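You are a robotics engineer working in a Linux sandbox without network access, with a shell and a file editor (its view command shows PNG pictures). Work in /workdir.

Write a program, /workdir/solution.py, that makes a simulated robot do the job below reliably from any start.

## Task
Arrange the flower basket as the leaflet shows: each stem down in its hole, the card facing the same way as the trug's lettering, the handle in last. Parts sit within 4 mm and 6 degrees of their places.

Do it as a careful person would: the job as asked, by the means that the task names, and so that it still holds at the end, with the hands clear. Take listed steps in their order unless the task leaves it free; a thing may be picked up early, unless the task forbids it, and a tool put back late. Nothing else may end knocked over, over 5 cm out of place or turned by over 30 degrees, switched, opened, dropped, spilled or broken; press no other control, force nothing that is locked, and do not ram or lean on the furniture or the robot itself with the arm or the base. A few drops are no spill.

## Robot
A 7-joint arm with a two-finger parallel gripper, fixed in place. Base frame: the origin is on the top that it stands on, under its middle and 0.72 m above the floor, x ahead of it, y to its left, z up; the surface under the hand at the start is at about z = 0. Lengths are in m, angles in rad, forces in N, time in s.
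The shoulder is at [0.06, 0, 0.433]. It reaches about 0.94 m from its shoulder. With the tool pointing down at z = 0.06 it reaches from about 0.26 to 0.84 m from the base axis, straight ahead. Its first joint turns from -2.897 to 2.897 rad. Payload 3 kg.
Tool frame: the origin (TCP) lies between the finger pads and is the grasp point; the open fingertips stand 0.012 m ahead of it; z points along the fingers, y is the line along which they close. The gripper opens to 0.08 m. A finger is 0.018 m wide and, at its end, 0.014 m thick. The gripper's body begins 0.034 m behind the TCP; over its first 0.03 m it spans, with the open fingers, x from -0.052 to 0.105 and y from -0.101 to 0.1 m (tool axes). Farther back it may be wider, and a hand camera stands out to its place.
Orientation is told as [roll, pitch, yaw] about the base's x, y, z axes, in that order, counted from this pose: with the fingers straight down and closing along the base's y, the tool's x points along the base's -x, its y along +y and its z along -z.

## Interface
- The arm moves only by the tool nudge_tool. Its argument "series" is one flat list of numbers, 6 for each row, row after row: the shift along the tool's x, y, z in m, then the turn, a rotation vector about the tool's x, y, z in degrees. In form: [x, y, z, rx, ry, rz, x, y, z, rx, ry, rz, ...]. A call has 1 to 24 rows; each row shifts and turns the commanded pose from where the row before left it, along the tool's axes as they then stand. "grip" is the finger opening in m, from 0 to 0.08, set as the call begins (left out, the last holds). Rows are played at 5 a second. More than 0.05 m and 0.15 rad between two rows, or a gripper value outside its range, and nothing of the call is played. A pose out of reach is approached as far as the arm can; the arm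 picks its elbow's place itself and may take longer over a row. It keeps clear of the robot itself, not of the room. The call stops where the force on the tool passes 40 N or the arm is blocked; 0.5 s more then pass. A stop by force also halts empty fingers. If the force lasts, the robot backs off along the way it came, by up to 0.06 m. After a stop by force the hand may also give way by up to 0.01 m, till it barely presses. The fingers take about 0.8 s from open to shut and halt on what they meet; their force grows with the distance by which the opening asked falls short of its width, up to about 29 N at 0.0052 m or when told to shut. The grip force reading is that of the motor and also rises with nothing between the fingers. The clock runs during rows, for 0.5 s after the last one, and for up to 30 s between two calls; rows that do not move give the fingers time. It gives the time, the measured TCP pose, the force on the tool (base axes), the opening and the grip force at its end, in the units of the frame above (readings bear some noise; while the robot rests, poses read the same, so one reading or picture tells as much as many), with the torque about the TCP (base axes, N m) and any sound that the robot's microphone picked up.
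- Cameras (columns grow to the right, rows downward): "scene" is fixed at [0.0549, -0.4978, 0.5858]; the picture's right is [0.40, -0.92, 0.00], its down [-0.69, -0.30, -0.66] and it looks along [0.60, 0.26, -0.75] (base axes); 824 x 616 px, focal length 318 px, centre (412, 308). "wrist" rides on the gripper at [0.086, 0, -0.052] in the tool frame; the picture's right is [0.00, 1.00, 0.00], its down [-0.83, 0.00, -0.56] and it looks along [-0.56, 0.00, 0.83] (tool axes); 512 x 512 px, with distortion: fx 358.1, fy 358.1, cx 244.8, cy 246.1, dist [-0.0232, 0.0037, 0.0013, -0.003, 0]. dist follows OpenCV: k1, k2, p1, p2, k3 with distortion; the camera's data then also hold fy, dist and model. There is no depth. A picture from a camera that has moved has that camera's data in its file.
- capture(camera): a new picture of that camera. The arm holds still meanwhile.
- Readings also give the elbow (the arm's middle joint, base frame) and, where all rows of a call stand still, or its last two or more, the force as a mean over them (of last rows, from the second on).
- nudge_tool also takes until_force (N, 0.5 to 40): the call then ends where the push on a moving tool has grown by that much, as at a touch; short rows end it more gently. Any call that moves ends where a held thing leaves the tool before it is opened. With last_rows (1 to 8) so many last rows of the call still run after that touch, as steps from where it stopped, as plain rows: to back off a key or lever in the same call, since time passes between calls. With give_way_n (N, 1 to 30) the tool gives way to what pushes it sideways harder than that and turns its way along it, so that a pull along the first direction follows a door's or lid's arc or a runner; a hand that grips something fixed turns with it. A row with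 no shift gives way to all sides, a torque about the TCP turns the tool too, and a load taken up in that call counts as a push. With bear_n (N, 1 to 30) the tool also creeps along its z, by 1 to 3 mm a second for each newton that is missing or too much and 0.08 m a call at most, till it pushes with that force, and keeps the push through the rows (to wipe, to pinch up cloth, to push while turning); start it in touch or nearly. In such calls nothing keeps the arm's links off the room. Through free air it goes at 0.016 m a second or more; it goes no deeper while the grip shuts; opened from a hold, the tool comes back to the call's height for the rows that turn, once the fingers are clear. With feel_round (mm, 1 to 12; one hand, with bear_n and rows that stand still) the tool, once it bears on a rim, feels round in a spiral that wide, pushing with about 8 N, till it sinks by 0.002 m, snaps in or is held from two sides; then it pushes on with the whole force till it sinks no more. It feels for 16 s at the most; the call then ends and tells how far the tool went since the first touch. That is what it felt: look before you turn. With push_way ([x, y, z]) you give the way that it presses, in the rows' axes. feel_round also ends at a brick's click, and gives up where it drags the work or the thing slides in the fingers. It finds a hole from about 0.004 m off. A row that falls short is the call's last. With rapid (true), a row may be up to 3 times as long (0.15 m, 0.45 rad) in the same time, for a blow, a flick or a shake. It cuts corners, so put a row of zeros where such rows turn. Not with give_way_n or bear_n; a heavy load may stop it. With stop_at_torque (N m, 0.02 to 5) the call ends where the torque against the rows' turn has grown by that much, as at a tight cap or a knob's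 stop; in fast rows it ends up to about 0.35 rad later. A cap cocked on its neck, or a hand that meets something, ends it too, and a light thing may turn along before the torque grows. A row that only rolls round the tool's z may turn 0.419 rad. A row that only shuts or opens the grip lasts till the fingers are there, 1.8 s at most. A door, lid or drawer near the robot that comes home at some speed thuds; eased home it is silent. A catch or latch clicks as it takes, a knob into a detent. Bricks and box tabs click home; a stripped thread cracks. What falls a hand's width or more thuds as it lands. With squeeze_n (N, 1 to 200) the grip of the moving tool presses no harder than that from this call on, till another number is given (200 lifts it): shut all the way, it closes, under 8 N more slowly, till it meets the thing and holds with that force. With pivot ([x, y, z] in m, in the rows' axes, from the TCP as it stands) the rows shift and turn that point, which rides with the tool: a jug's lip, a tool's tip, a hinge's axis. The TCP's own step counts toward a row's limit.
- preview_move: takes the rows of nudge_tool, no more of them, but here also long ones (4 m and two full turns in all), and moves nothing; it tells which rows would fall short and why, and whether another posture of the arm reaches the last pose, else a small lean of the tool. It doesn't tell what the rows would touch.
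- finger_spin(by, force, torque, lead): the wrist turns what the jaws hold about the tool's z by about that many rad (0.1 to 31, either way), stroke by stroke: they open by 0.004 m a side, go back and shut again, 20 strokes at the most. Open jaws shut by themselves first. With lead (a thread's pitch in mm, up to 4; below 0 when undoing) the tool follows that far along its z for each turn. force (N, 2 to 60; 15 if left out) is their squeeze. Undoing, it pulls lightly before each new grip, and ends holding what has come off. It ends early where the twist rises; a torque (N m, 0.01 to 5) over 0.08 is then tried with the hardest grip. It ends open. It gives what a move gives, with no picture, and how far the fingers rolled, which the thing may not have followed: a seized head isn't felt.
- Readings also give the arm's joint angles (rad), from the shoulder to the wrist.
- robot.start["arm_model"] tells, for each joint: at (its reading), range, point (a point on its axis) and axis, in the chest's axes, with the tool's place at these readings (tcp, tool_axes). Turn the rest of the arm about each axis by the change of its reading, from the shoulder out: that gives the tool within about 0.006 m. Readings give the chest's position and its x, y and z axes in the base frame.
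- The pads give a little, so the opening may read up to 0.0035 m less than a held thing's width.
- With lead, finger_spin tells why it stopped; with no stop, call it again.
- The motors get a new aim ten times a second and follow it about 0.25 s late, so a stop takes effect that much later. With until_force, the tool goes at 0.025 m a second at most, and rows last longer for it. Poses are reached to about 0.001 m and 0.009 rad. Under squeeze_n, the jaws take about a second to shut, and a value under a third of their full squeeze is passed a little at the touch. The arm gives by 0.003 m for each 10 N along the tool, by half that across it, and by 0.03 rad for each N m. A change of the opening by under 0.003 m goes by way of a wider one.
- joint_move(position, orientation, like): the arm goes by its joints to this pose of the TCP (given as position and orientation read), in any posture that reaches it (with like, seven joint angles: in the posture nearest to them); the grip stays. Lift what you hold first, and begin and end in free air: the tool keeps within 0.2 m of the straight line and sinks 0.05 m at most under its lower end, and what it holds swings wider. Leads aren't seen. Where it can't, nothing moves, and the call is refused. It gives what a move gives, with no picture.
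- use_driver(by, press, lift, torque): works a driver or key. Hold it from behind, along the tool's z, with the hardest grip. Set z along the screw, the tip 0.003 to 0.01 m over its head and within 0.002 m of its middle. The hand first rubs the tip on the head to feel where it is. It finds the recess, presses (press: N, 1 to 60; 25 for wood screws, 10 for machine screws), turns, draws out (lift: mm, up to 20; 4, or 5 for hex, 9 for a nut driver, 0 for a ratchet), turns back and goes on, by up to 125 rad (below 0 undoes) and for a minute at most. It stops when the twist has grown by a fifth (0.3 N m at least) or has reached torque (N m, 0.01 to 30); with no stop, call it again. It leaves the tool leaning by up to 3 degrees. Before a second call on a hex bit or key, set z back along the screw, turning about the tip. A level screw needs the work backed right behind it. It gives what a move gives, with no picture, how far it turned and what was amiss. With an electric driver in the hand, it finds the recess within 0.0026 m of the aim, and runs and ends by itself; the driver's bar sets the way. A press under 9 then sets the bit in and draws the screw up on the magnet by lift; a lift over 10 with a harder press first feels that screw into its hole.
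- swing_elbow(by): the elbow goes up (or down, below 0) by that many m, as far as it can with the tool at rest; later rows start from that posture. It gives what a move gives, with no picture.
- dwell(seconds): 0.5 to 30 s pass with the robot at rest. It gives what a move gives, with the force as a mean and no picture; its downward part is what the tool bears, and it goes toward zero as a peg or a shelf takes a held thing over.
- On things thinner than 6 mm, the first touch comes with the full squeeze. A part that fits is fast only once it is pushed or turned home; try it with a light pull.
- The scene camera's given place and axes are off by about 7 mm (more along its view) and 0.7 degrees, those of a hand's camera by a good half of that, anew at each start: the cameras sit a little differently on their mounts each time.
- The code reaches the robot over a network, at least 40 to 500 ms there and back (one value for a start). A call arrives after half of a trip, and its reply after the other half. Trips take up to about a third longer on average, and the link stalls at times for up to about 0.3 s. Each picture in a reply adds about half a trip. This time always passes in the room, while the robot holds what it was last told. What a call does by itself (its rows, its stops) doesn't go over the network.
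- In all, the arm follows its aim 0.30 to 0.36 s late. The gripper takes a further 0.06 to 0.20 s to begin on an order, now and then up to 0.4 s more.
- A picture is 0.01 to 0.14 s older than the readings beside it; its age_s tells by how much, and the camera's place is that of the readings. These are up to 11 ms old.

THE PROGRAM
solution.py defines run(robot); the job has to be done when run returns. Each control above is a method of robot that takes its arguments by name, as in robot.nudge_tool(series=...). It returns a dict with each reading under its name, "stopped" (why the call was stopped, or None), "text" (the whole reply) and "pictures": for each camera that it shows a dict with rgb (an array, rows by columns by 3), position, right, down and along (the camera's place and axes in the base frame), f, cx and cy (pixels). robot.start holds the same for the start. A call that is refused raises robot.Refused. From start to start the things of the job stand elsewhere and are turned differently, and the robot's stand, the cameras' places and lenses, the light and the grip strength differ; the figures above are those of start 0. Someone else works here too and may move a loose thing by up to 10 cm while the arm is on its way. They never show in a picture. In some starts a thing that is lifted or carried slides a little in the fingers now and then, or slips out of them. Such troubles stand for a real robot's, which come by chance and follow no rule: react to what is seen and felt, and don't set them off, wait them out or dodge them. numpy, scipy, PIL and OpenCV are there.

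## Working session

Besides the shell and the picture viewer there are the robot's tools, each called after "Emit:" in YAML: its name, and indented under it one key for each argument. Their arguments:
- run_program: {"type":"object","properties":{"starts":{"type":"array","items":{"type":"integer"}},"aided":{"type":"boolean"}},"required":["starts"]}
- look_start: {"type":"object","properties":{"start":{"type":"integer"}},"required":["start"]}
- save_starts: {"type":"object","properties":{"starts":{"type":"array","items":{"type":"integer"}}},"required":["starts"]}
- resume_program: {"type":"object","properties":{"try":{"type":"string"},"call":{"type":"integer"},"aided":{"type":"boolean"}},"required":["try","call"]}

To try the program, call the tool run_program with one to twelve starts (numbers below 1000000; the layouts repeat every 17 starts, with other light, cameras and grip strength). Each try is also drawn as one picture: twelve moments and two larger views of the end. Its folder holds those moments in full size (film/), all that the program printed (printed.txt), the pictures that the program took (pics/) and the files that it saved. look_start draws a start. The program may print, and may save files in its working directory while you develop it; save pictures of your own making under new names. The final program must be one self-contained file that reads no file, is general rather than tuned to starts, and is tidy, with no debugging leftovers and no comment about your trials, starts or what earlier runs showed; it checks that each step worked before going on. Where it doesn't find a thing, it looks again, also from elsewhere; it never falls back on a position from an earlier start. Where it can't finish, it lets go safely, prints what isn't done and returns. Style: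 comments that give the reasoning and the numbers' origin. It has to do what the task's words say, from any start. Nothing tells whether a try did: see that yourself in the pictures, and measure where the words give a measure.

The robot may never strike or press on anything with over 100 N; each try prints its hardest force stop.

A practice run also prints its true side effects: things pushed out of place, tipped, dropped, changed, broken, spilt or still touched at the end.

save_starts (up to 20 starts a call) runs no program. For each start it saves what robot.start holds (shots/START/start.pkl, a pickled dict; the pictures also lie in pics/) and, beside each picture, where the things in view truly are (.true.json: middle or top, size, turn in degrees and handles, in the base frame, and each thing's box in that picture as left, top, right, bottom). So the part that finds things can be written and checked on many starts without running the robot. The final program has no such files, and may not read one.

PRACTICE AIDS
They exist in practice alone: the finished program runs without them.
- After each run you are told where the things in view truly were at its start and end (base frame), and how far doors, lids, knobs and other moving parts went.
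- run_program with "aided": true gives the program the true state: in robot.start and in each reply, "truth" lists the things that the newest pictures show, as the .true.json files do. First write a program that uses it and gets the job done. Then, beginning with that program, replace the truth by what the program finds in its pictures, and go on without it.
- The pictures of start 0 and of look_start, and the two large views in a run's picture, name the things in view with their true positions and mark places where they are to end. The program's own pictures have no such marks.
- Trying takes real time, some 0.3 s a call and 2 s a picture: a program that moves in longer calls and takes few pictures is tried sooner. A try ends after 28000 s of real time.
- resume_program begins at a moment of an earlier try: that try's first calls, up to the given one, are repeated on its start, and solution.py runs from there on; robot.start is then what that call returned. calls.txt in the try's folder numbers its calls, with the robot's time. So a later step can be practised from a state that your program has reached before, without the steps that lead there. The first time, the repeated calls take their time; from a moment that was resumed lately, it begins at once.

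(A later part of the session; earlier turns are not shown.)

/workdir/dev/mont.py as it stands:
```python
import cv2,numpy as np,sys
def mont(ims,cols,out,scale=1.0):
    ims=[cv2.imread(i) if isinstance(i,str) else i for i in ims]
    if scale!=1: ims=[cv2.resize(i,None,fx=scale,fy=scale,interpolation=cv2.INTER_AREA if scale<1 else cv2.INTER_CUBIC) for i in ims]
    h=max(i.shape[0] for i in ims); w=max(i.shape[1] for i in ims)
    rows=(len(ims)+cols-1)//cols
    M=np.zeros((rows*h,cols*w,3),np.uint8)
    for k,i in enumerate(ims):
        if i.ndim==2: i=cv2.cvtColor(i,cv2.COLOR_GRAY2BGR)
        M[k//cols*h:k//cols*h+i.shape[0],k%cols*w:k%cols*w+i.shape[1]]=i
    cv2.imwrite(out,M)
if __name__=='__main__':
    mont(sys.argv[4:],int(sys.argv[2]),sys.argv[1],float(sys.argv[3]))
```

Emit:
run_program:
  starts: [4,18,10]

```text
start 4: the program ran to its end; ended at 100 s after 63 calls; force stops 0; side effects: none; picture: runs/006_start4/film.png
truly, at the start (base frame, m): blue wooden trug middle [0.554, -0.09, 0.025], turned -54.0 degrees; green foam brick middle [0.703, -0.426, 0.037], turned -29.0 degrees; red chenille rose middle [0.308, -0.069, 0.015], turned -68.0 degrees; red chenille rose middle [0.47, 0.124, 0.015], turned 155.0 degrees; pink chenille rose middle [0.222, -0.002, 0.01], turned 55.0 degrees; pink chenille rose middle [0.538, 0.081, 0.015], turned -144.0 degrees; white chenille daisy middle [0.327, 0.086, 0.02], turned -125.0 degrees; white chenille daisy middle [0.376, 0.254, 0.012], turned -172.0 degrees; chenille lavender sprig middle [0.337, 0.204, 0.081], turned -45.0 degrees; chenille lavender sprig middle [0.408, 0.132, 0.081], turned -45.0 degrees; chenille sunflower middle [0.372, -0.167, 0.015], turned 102.0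 degrees; greeting card pick middle [0.74, -0.357, 0.045], turned -29.0 degrees; cane handle middle [0.763, -0.316, 0.109], turned -29.0 degrees; basket leaflet middle [0.642, 0.161, 0.133], turned -45.0 degrees; flower board middle [0.32, 0.115, 0.017], turned -45.0 degrees
truly, at the end (base frame, m): blue wooden trug middle [0.554, -0.09, 0.025], turned -54.0 degrees; green foam brick middle [0.703, -0.426, 0.037], turned -29.0 degrees; red chenille rose middle [0.308, -0.069, 0.015], turned -68.0 degrees; red chenille rose middle [0.47, 0.124, 0.015], turned 155.0 degrees; pink chenille rose middle [0.222, -0.002, 0.01], turned 55.0 degrees; pink chenille rose middle [0.538, 0.081, 0.015], turned -144.0 degrees; white chenille daisy middle [0.327, 0.086, 0.02], turned -125.0 degrees; white chenille daisy middle [0.376, 0.254, 0.012], turned -172.0 degrees; chenille lavender sprig middle [0.337, 0.204, 0.081], turned -45.0 degrees; chenille lavender sprig middle [0.408, 0.132, 0.081], turned -45.0 degrees; chenille sunflower middle [0.372, -0.167, 0.015], turned 102.0 degrees; greeting card pick middle [0.74, -0.357, 0.045], turned -29.0 degrees; cane handle middle [0.763, -0.316, 0.109], turned -29.0 degrees
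well 10.7 26.7 17:39:37
c [ 86.5  -0.3 -51.9] [-0.4 -1.4 -0. ] [-0.117, -0.367, 0.002, 2.705, 0.002, 0.803, -0.115]
c [ 86.5  -0.3 -51.9] [-0.4 -1.4 -0. ] [-0.117, -0.367, 0.002, 2.705, 0.002, 0.803, -0.115]
c [ 86.5  -0.3 -51.9] [-0.4 -1.4 -0. ] [-0.117, -0.367, 0.002, 2.705, 0.002, 0.803, -0.115]
3 pics 13.8 26.7 17:39:40
jm err [-0.1 -0.4 -0.4]
jm 14.5 29.1 17:39:40
settled [ 0.2 -0.5 -0.4] [0. 0. 0.]
p0 [ 86.7  -0.2 -51.8] [-0.4 -1.7  0. ] [-0.117, -0.564, 0.122, 2.812, 0.084, 0.892, -0.066]
  fine [-0.2  0.5 -0.1] [0. 0. 0.] [-0.117, -0.358, 0.138, 2.899, 0.086, 0.599, -0.059]
  fine [ 0.2 -0.4 -0.2] [0. 0. 0.] 
  fine [ 0.3 -0.2  0.9] [0. 0. 0.] 
  fine [-0.4  0.3 -0.3] [0. 0. 0.] 
  steps [[-0.5, 0.2, -3.9], [-0.4, 0.3, -6.4], [-0.3, 0.4, -9.3], [-0.3, 0.4, -12.7], [-0.5, 0.2, -14.7], [-0.3, 0.5, -18.4]]
jm err [ 0.  -0.1 -0.1]
jm 25.3 45.7 17:39:51
settled [ 0.  -0.2 -0.1] [ 1.9 -0.7 -3. ]
p1 [ 86.4   0.1 -51.7] [ 1.1 -1.8 -0. ] [0.569, -0.66, -0.597, 2.796, -0.431, 0.962, -0.862]
  fine [-0.3 -0.9 -0.8] [2.6 1.1 6. ] [0.597, -0.433, -0.696, 2.882, -0.457, 0.653, -0.887]
  fine [-0.6  0.6  0.3] [ 1.7  1.5 -4. ] 
  fine [1.2 0.2 0.3] [-10.2  -1.4  -4. ] 
  fine [ 0.  -0.2  0. ] [2.6 1.1 6. ] 
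  steps [[-0.8, 0.5, -3.0], [-0.2, -0.1, -5.8], [-0.6, 0.5, -8.5], [-0.7, 0.4, -11.8], [1.0, 0.7, -14.0], [-0.3, 0.6, -17.5]]
jm err [ 0.   0.3 -0.1]
jm 35.7 63.3 17:40:02
settled [-0.1  0.3 -0.3] [-1.7 -4.  -2.2]
p2 [ 86.2  -0.2 -52.3] [ 0.3 -0.1 -0.8] [-0.686, -0.408, 0.36, 2.686, 0.794, 1.311, 0.723]
  fine [0.5 0.7 1.7] [ 4.8  2.6 -1.1] [-0.667, -0.195, 0.393, 2.73, 0.846, 1.084, 0.609]
  fine [ 0.2  0.4 -1.1] [-7.1  1.  -1.7] 
  fine [-0.9 -0.6 -0.3] [4.9 1.9 3.3] 
  fine [ 0.5 -0.5 -0.2] [4.9 1.9 3.3] 
  steps [[0.6, -0.6, -3.4], [0.4, -0.4, -5.4], [0.4, -0.5, -9.1], [0.6, -0.3, -12.1], [1.2, -0.9, -15.2], [1.0, -0.6, -17.2]]
jm err [ 0.  -0.   0.2]
jm 44.6 80.6 17:40:10
settled [-0.3  0.2 -0.1] [ 1.  -0.1 -2. ]
p3 [ 86.4   0.1 -51.9] [ 0.9 -0.5  0. ] [-0.176, -0.393, 0.524, 2.697, -0.595, 1.182, -0.873]
  fine [-1.9 -0.7 -0.5] [ 1.  -0.1 -2. ] [-0.234, -0.166, 0.562, 2.726, -0.759, 1.056, -0.635]
  fine [ 1.3 -0.1  0.1] [ 1.  -0.1  6. ] 
  fine [ 0.1 -0.1  0.1] [ 1.  -0.1 -3. ] 
  fine [ 0.1 -0.2  0.1] [ 1.  -0.1 -3. ] 
  steps [[0.8, 0.3, -2.7], [0.8, 0.7, -5.9], [1.5, 0.0, -9.0], [1.3, 0.0, -11.8], [1.7, 1.0, -15.0], [1.3, -0.1, -18.2]]
cam [ 86.4  -0.1 -51.9] [ 0.3  0.5 -0.2] [-0.126, -0.801, 0.323, 2.519, -0.759, 1.702, 1.847]
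end 54.7 99.2 17:40:21

start 18: the program ran to its end; ended at 105 s after 63 calls; force stops 0; side effects: none; picture: runs/006_start18/film.png
truly, at the start (base frame, m): blue wooden trug middle [0.363, 0.003, 0.025], turned -51.0 degrees; green foam brick middle [0.619, -0.2, 0.037], turned 107.0 degrees; red chenille rose middle [0.196, 0.021, 0.015], turned -34.0 degrees; red chenille rose middle [0.317, 0.316, 0.01], turned 13.0 degrees; pink chenille rose middle [0.301, -0.043, 0.015], turned 89.0 degrees; pink chenille rose middle [0.206, 0.442, 0.015], turned -111.0 degrees; white chenille daisy middle [0.39, 0.206, 0.012], turned -170.0 degrees; white chenille daisy middle [0.203, 0.114, 0.016], turned -50.0 degrees; chenille lavender sprig middle [0.196, 0.346, 0.081], turned -45.0 degrees; chenille lavender sprig middle [0.266, 0.273, 0.081], turned -45.0 degrees; chenille sunflower middle [0.124, 0.398, 0.019], turned -156.0 degrees; greeting card pick middle [0.688, -0.155, 0.045], turned -74.0 degrees; cane handle middle [0.733, -0.142, 0.109], turned -74.0 degrees; handle board middle [0.666, -0.162, 0.018], turned -74.0 degrees
truly, at the end (base frame, m): blue wooden trug middle [0.363, 0.003, 0.025], turned -51.0 degrees; green foam brick middle [0.619, -0.2, 0.037], turned 107.0 degrees; red chenille rose middle [0.196, 0.021, 0.015], turned -34.0 degrees; red chenille rose middle [0.317, 0.316, 0.01], turned 13.0 degrees; pink chenille rose middle [0.301, -0.043, 0.015], turned 89.0 degrees; pink chenille rose middle [0.206, 0.442, 0.015], turned -111.0 degrees; white chenille daisy middle [0.39, 0.206, 0.012], turned -170.0 degrees; white chenille daisy middle [0.203, 0.114, 0.016], turned -50.0 degrees; chenille lavender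 sprig middle [0.196, 0.346, 0.081], turned -45.0 degrees; chenille lavender sprig middle [0.266, 0.273, 0.081], turned -45.0 degrees; chenille sunflower middle [0.124, 0.398, 0.019], turned -156.0 degrees; greeting card pick middle [0.688, -0.155, 0.045], turned -74.0 degrees; cane handle middle [0.733, -0.142, 0.109], turned -74.0 degrees
.1 17:39:36
c [ 86.4  -0.1 -51.8] [-0.3 -0.9 -0.2] [0.175, -0.323, -0.677, 2.536, -0.262, 0.878, -0.307]
c [ 86.4  -0.1 -51.8] [-0.3 -0.9 -0.2] [0.175, -0.323, -0.677, 2.536, -0.262, 0.878, -0.307]
c [ 86.4  -0.1 -51.8] [-0.2 -0.9 -0.2] [0.175, -0.323, -0.677, 2.536, -0.262, 0.878, -0.307]
3 pics 13.2 27.1 17:39:39
jm err [0.3 0.2 0.1]
jm 13.9 30.2 17:39:40
settled [0.4 0.1 0.1] [2. 0. 4.]
p0 [ 86.4   0.2 -51.7] [ 0.7 -0.7  0.4] [0.244, -0.576, -0.258, 2.808, -0.176, 0.902, 0.133]
  fine [-0.9 -0.4  0.2] [ 2.  2. -5.] [0.246, -0.368, -0.288, 2.897, -0.176, 0.609, 0.127]
  fine [-0.7  0.4  0.3] [-2. -5.  3.] 
  fine [ 0.6 -0.   0.1] [ 2.  2. -5.] 
  fine [0.6 0.1 0. ] [-7.  5.  4.] 
  steps [[0.4, 0.1, -3.8], [0.6, 0.1, -6.8], [0.4, 0.1, -10.0], [0.3, -0.9, -12.2], [0.3, -0.2, -14.7], [0.2, -0.2, -18.0]]
jm err [ 0.1 -0.1 -0.1]
jm 24.6 48.1 17:39:50
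settled [ 0.  -0.1 -0.1] [-3.   3.3 -0. ]
p1 [ 86.3  -0.  -51.9] [ 0.8 -1.9  0.2] [0.845, -0.812, -0.859, 2.768, -0.672, 1.087, -0.672]
  fine [0.1 2.2 1.3] [ 0.8 -3.5  1. ] [0.911, -0.609, -1.047, 2.848, -0.773, 0.789, -0.648]
  fine [ 0.2 -0.2 -0.6] [ 0.8 -3.5  1. ] 
  fine [0.4 0.2 0.5] [3.7 3.9 0. ] 
  fine [-0.2 -1.  -0.7] [ 0.4 -4.5  1. ] 
  steps [[-1.0, -0.7, -3.7], [-0.5, -1.5, -7.3], [-1.0, -1.7, -10.4], [-0.8, -1.5, -13.2], [-0.7, -1.7, -16.4], [-0.8, -1.7, -19.5]]
jm err [ 0.1  0.3 -0.3]
jm 35.5 66.9 17:40:01
settled [ 0.1  0.2 -0.2] [ 1.1 -1.5  2.7]
p2 [ 86.5   0.2 -51.8] [ 1.4  0.1 -1.3] [-0.34, -0.38, 0.026, 2.695, 0.696, 1.23, 0.801]
  fine [-0.3  0.7  1.5] [-3.1  2.1 -4.1] [-0.311, -0.188, 0.037, 2.742, 0.789, 1.031, 0.656]
  fine [-0.7 -0.1 -0.1] [ 3.   0.2 -3. ] 
  fine [ 0.5 -0.5 -0.1] [ 4.1 -1.2  4.7] 
  fine [0.8 0.6 0. ] [-4.2  2.8 -2.4] 
  steps [[-0.1, 0.6, -3.9], [-0.1, -0.0, -7.2], [-0.2, 0.0, -10.2], [0.0, -0.1, -12.6], [0.0, -0.0, -16.0], [0.4, 0.8, -18.7]]
jm err [-0.2 -0.2 -0.2]
jm 44.1 85.1 17:40:10
settled [-0.3 -0.3 -0.3] [ 1.1  2.  -4.2]
p3 [ 86.   -0.1 -52.1] [ 1.1 -0.9 -0.1] [-0.038, -0.365, 0.386, 2.69, -0.641, 1.215, -0.834]
  fine [-1.3  1.4  1.1] [1.1 2.  3.8] [-0.077, -0.154, 0.408, 2.719, -0.777, 1.077, -0.623]
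  fine [0.5 0.8 0.1] [-1.4 -6.2  4.5] 
  fine [ 0.9 -1.5  0. ] [ 1.2  2.7 -4.9] 
  fine [ 0.5 -0.4  0. ] [ 1.2  2.7 -4.9] 
  steps [[0.2, -0.3, -3.5], [0.1, -0.0, -6.8], [0.3, -0.1, -9.7], [0.1, -0.0, -12.1], [1.1, -0.4, -15.2], [0.9, -0.5, -18.9]]
cam [ 86.7  -0.  -51.9] [-1.3 -1.4  0.3] [0.508, -0.89, -0.707, 2.519, 0.777, 1.672, -1.77]
end 54.0 104.1 17:40:20

start 10: the program ran to its end; ended at 92 s after 63 calls; force stops 0; side effects: none; picture: runs/006_start10/film.png
truly, at the start (base frame, m): blue wooden trug middle [0.502, 0.269, 0.025], turned -103.0 degrees; green foam brick middle [0.778, 0.284, 0.037], turned -12.0 degrees; red chenille rose middle [0.285, 0.424, 0.023], turned -1.0 degrees; red chenille rose middle [0.264, 0.371, 0.023], turned 27.0 degrees; pink chenille rose middle [0.386, 0.177, 0.015], turned 99.0 degrees; pink chenille rose middle [0.335, 0.389, 0.015], turned -146.0 degrees; white chenille daisy middle [0.267, 0.183, 0.012], turned 119.0 degrees; white chenille daisy middle [0.025, 0.27, 0.016], turned -86.0 degrees; chenille lavender sprig middle [0.094, 0.383, 0.081], turned 0.0 degrees; chenille lavender sprig middle [0.195, 0.382, 0.081], turned 0.0 degrees; chenille sunflower middle [-0.026, 0.339, 0.019], turned -151.0 degrees; greeting card pick middle [0.777, 0.376, 0.045], turned 13.0 degrees; cane handle middle [0.766, 0.422, 0.109], turned 13.0 degrees; basket leaflet middle [0.34, 0.568, 0.133], turned 0.0 degrees; flower board middle [0.145, 0.308, 0.017], turned 0.0 degrees
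truly, at the end (base frame, m): blue wooden trug middle [0.502, 0.269, 0.025], turned -103.0 degrees; green foam brick middle [0.778, 0.284, 0.037], turned -12.0 degrees; red chenille rose middle [0.285, 0.424, 0.023], turned -1.0 degrees; red chenille rose middle [0.264, 0.371, 0.023], turned 27.0 degrees; pink chenille rose middle [0.386, 0.177, 0.015], turned 99.0 degrees; pink chenille rose middle [0.335, 0.389, 0.015], turned -146.0 degrees; white chenille daisy middle [0.267, 0.183, 0.012], turned 119.0 degrees; white chenille daisy middle [0.025, 0.27, 0.016], turned -86.0 degrees; chenille lavender sprig middle [0.094, 0.383, 0.081], turned 0.0 degrees; chenille lavender sprig middle [0.195, 0.382, 0.081], turned 0.0 degrees; chenille sunflower middle [-0.026, 0.339, 0.019], turned -151.0 degrees; greeting card pick middle [0.777, 0.376, 0.045], turned 13.0 degrees; cane handle middle [0.766, 0.422, 0.109], turned 13.0 degrees
l 9.4 26.0 17:39:35
c [ 86.4  -0.3 -51.9] [-0.2 -0.4 -0.1] [0.876, -0.202, 0.038, 2.505, 0.01, 0.841, 0.908]
c [ 86.4  -0.3 -51.9] [-0.2 -0.4 -0. ] [0.876, -0.202, 0.038, 2.505, 0.01, 0.841, 0.908]
c [ 86.4  -0.3 -51.9] [-0.2 -0.4 -0.1] [0.876, -0.202, 0.038, 2.505, 0.01, 0.841, 0.908]
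3 pics 12.7 26.0 17:39:39
jm err [ 0.1 -0.1  0. ]
jm 13.8 28.6 17:39:40
settled [ 0.1  0.1 -0.1] [-2. -3. -2.]
p0 [ 86.4  -0.4 -51.9] [ 0.2 -1.4 -1.2] [0.576, -0.663, -0.602, 2.796, -0.442, 0.962, 0.346]
  fine [-1.   0.1  0.2] [ 6.  3. -2.] [0.6, -0.44, -0.7, 2.882, -0.454, 0.66, 0.319]
  fine [0.  0.8 0.3] [-2. -2.  7.] 
  fine [ 0.5 -0.1 -0.8] [-2. -2. -2.] 
  fine [-0.6 -0.9  0. ] [-2. -2. -2.] 
  steps [[-0.5, -0.6, -2.6], [-0.3, -0.8, -5.2], [-0.5, -0.9, -8.2], [-0.3, -0.8, -11.5], [-0.2, -0.5, -14.7], [-0.4, -0.5, -17.6]]
jm err [ 0.2 -0.1  0.3]
jm 23.8 43.9 17:39:50
settled [ 0.2 -0.1  0.2] [ 1.8  4.7 -3. ]
p1 [ 86.5   0.1 -51.6] [-0.3 -0.4 -0.7] [0.845, -0.813, -0.86, 2.766, -0.668, 1.089, -0.674]
  fine [-0.2 -0.3 -0.1] [-4.4 -5.8 -2. ] [0.904, -0.606, -1.051, 2.852, -0.78, 0.784, -0.648]
  fine [-0.1 -0.4 -0.1] [ 4.7 -1.8  6. ] 
  fine [ 0.2  0.9 -0.3] [-0.   5.4 -3. ] 
  fine [-0.2 -0.3 -0.4] [-2.5 -6.5 -3. ] 
  steps [[-0.4, -0.6, -2.4], [-0.1, -0.3, -5.3], [-0.1, -0.5, -8.6], [-0.2, -0.5, -11.6], [-0.2, -0.4, -14.2], [-0.1, -0.4, -17.6]]
jm err [-0.3 -0.1  0.3]
jm 33.2 60.0 17:39:59
settled [-0.4 -0.1  0.1] [-1.9 -0.9 -1.6]
p2 [ 85.9   0.1 -51.9] [1.2 0.3 0.7] [-0.335, -0.384, 0.021, 2.698, 0.695, 1.227, 0.808]
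  fine [ 0.6  1.  -0.1] [ 0. -0. -1.] [-0.304, -0.18, 0.03, 2.738, 0.792, 1.03, 0.648]
  fine [ 0.5 -0.6 -0.2] [ 0. -0. -1.] 
  fine [-1.2  0.  -0.1] [ 0. -0. -1.] 
  fine [ 0.4 -0.4 -0.1] [ 0. -0. -1.] 
  steps [[1.3, -0.1, -3.1], [0.4, 0.7, -5.5], [0.5, 0.3, -8.7], [0.8, 0.4, -11.6], [0.5, 0.3, -14.9], [0.6, 0.4, -17.9]]
jm err [ 0.5  0.1 -0.3]
jm 42.3 76.1 17:40:08
settled [ 0.5  0.  -0.5] [-1.   0.1 -4. ]
p3 [ 86.7   0.1 -51.8] [-1.6 -1.8 -0. ] [-0.042, -0.361, 0.391, 2.686, -0.641, 1.215, -0.831]
  fine [0.7 0.2 0.2] [-1.   0.1  3. ] [-0.084, -0.147, 0.412, 2.716, -0.785, 1.075, -0.62]
  fine [-0.2 -0.1  0.1] [-1.   0.1  3. ] 
  fine [-0.7  0.5  0.1] [-1.   0.1  3. ] 
  fine [-0.1 -0.3  0.2] [-1.   0.1 -6. ] 
  steps [[-0.2, -0.3, -3.1], [0.0, -0.3, -6.2], [0.0, -0.4, -9.5], [0.2, -0.4, -12.4], [0.3, -0.1, -15.5], [0.1, -0.1, -18.3]]
cam [ 86.6   0.2 -52.2] [-0.5 -2.6  0.4] [0.815, -1.002, -0.756, 2.449, 0.405, 1.712, -1.686]
end 51.3 91.9 17:40:17
```

```bash
cd /workdir; for d in $(ls -d runs/* | tail -3); do echo $d; grep -E "^(start|end|dwell20|5 dwell|3 pics)" $d/printed.txt; done; cat $(ls -d runs/* | tail -2 | head -1)/printed.txt | cut -c1-200
```

```text
runs/006_start10
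start 0.0 0.0 17:39:26
dwell20 6.3 20.6 17:39:32
5 dwell 9.4 26.0 17:39:35
3 pics 12.7 26.0 17:39:39
end 51.3 91.9 17:40:17
runs/006_start18
start 0.0 0.0 17:39:26
dwell20 6.3 20.7 17:39:32
5 dwell 9.9 27.1 17:39:36
3 pics 13.2 27.1 17:39:39
end 54.0 104.1 17:40:20
runs/006_start4
start 0.0 0.0 17:39:26
dwell20 7.0 20.7 17:39:33
5 dwell 10.7 26.7 17:39:37
3 pics 13.8 26.7 17:39:40
end 54.7 99.2 17:40:21
start 0.0 0.0 17:39:26
dwell20 6.3 20.7 17:39:32
5 dwell 9.9 27.1 17:39:36
c [ 86.4  -0.1 -51.8] [-0.3 -0.9 -0.2] [0.175, -0.323, -0.677, 2.536, -0.262, 0.878, -0.307]
c [ 86.4  -0.1 -51.8] [-0.3 -0.9 -0.2] [0.175, -0.323, -0.677, 2.536, -0.262, 0.878, -0.307]
c [ 86.4  -0.1 -51.8] [-0.2 -0.9 -0.2] [0.175, -0.323, -0.677, 2.536, -0.262, 0.878, -0.307]
3 pics 13.2 27.1 17:39:39
jm err [0.3 0.2 0.1]
jm 13.9 30.2 17:39:40
settled [0.4 0.1 0.1] [2. 0. 4.]
p0 [ 86.4   0.2 -51.7] [ 0.7 -0.7  0.4] [0.244, -0.576, -0.258, 2.808, -0.176, 0.902, 0.133]
  fine [-0.9 -0.4  0.2] [ 2.  2. -5.] [0.246, -0.368, -0.288, 2.897, -0.176, 0.609, 0.127]
  fine [-0.7  0.4  0.3] [-2. -5.  3.] 
  fine [ 0.6 -0.   0.1] [ 2.  2. -5.] 
  fine [0.6 0.1 0. ] [-7.  5.  4.] 
  steps [[0.4, 0.1, -3.8], [0.6, 0.1, -6.8], [0.4, 0.1, -10.0], [0.3, -0.9, -12.2], [0.3, -0.2, -14.7], [0.2, -0.2, -18.0]]
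jm err [ 0.1 -0.1 -0.1]
jm 24.6 48.1 17:39:50
settled [ 0.  -0.1 -0.1] [-3.   3.3 -0. ]
p1 [ 86.3  -0.  -51.9] [ 0.8 -1.9  0.2] [0.845, -0.812, -0.859, 2.768, -0.672, 1.087, -0.672]
  fine [0.1 2.2 1.3] [ 0.8 -3.5  1. ] [0.911, -0.609, -1.047, 2.848, -0.773, 0.789, -0.648]
  fine [ 0.2 -0.2 -0.6] [ 0.8 -3.5  1. ] 
  fine [0.4 0.2 0.5] [3.7 3.9 0. ] 
  fine [-0.2 -1.  -0.7] [ 0.4 -4.5  1. ] 
  steps [[-1.0, -0.7, -3.7], [-0.5, -1.5, -7.3], [-1.0, -1.7, -10.4], [-0.8, -1.5, -13.2], [-0.7, -1.7, -16.4], [-0.8, -1.7, -19.5]]
jm err [ 0.1  0.3 -0.3]
jm 35.5 66.9 17:40:01
settled [ 0.1  0.2 -0.2] [ 1.1 -1.5  2.7]
p2 [ 86.5   0.2 -51.8] [ 1.4  0.1 -1.3] [-0.34, -0.38, 0.026, 2.695, 0.696, 1.23, 0.801]
  fine [-0.3  0.7  1.5] [-3.1  2.1 -4.1] [-0.311, -0.188, 0.037, 2.742, 0.789, 1.031, 0.656]
  fine [-0.7 -0.1 -0.1] [ 3.   0.2 -3. ] 
  fine [ 0.5 -0.5 -0.1] [ 4.1 -1.2  4.7] 
  fine [0.8 0.6 0. ] [-4.2  2.8 -2.4] 
  steps [[-0.1, 0.6, -3.9], [-0.1, -0.0, -7.2], [-0.2, 0.0, -10.2], [0.0, -0.1, -12.6], [0.0, -0.0, -16.0], [0.4, 0.8, -18.7]]
jm err [-0.2 -0.2 -0.2]
jm 44.1 85.1 17:40:10
settled [-0.3 -0.3 -0.3] [ 1.1  2.  -4.2]
p3 [ 86.   -0.1 -52.1] [ 1.1 -0.9 -0.1] [-0.038, -0.365, 0.386, 2.69, -0.641, 1.215, -0.834]
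  fine [-1.3  1.4  1.1] [1.1 2.  3.8] [-0.077, -0.154, 0.408, 2.719, -0.777, 1.077, -0.623]
  fine [0.5 0.8 0.1] [-1.4 -6.2  4.5] 
  fine [ 0.9 -1.5  0. ] [ 1.2  2.7 -4.9] 
  fine [ 0.5 -0.4  0. ] [ 1.2  2.7 -4.9] 
  steps [[0.2, -0.3, -3.5], [0.1, -0.0, -6.8], [0.3, -0.1, -9.7], [0.1, -0.0, -12.1], [1.1, -0.4, -15.2], [0.9, -0.5, -18.9]]
cam [ 86.7  -0.  -51.9] [-1.3 -1.4  0.3] [0.508, -0.89, -0.707, 2.519, 0.777, 1.672, -1.77]
end 54.0 104.1 17:40:20
```

```bash
cd /workdir; python3 dev/mont.py tmp/a.png 3 0.7 runs/006_start4/cam.png runs/006_start18/cam.png runs/006_start10/cam.png
```

```text
(no output)
```

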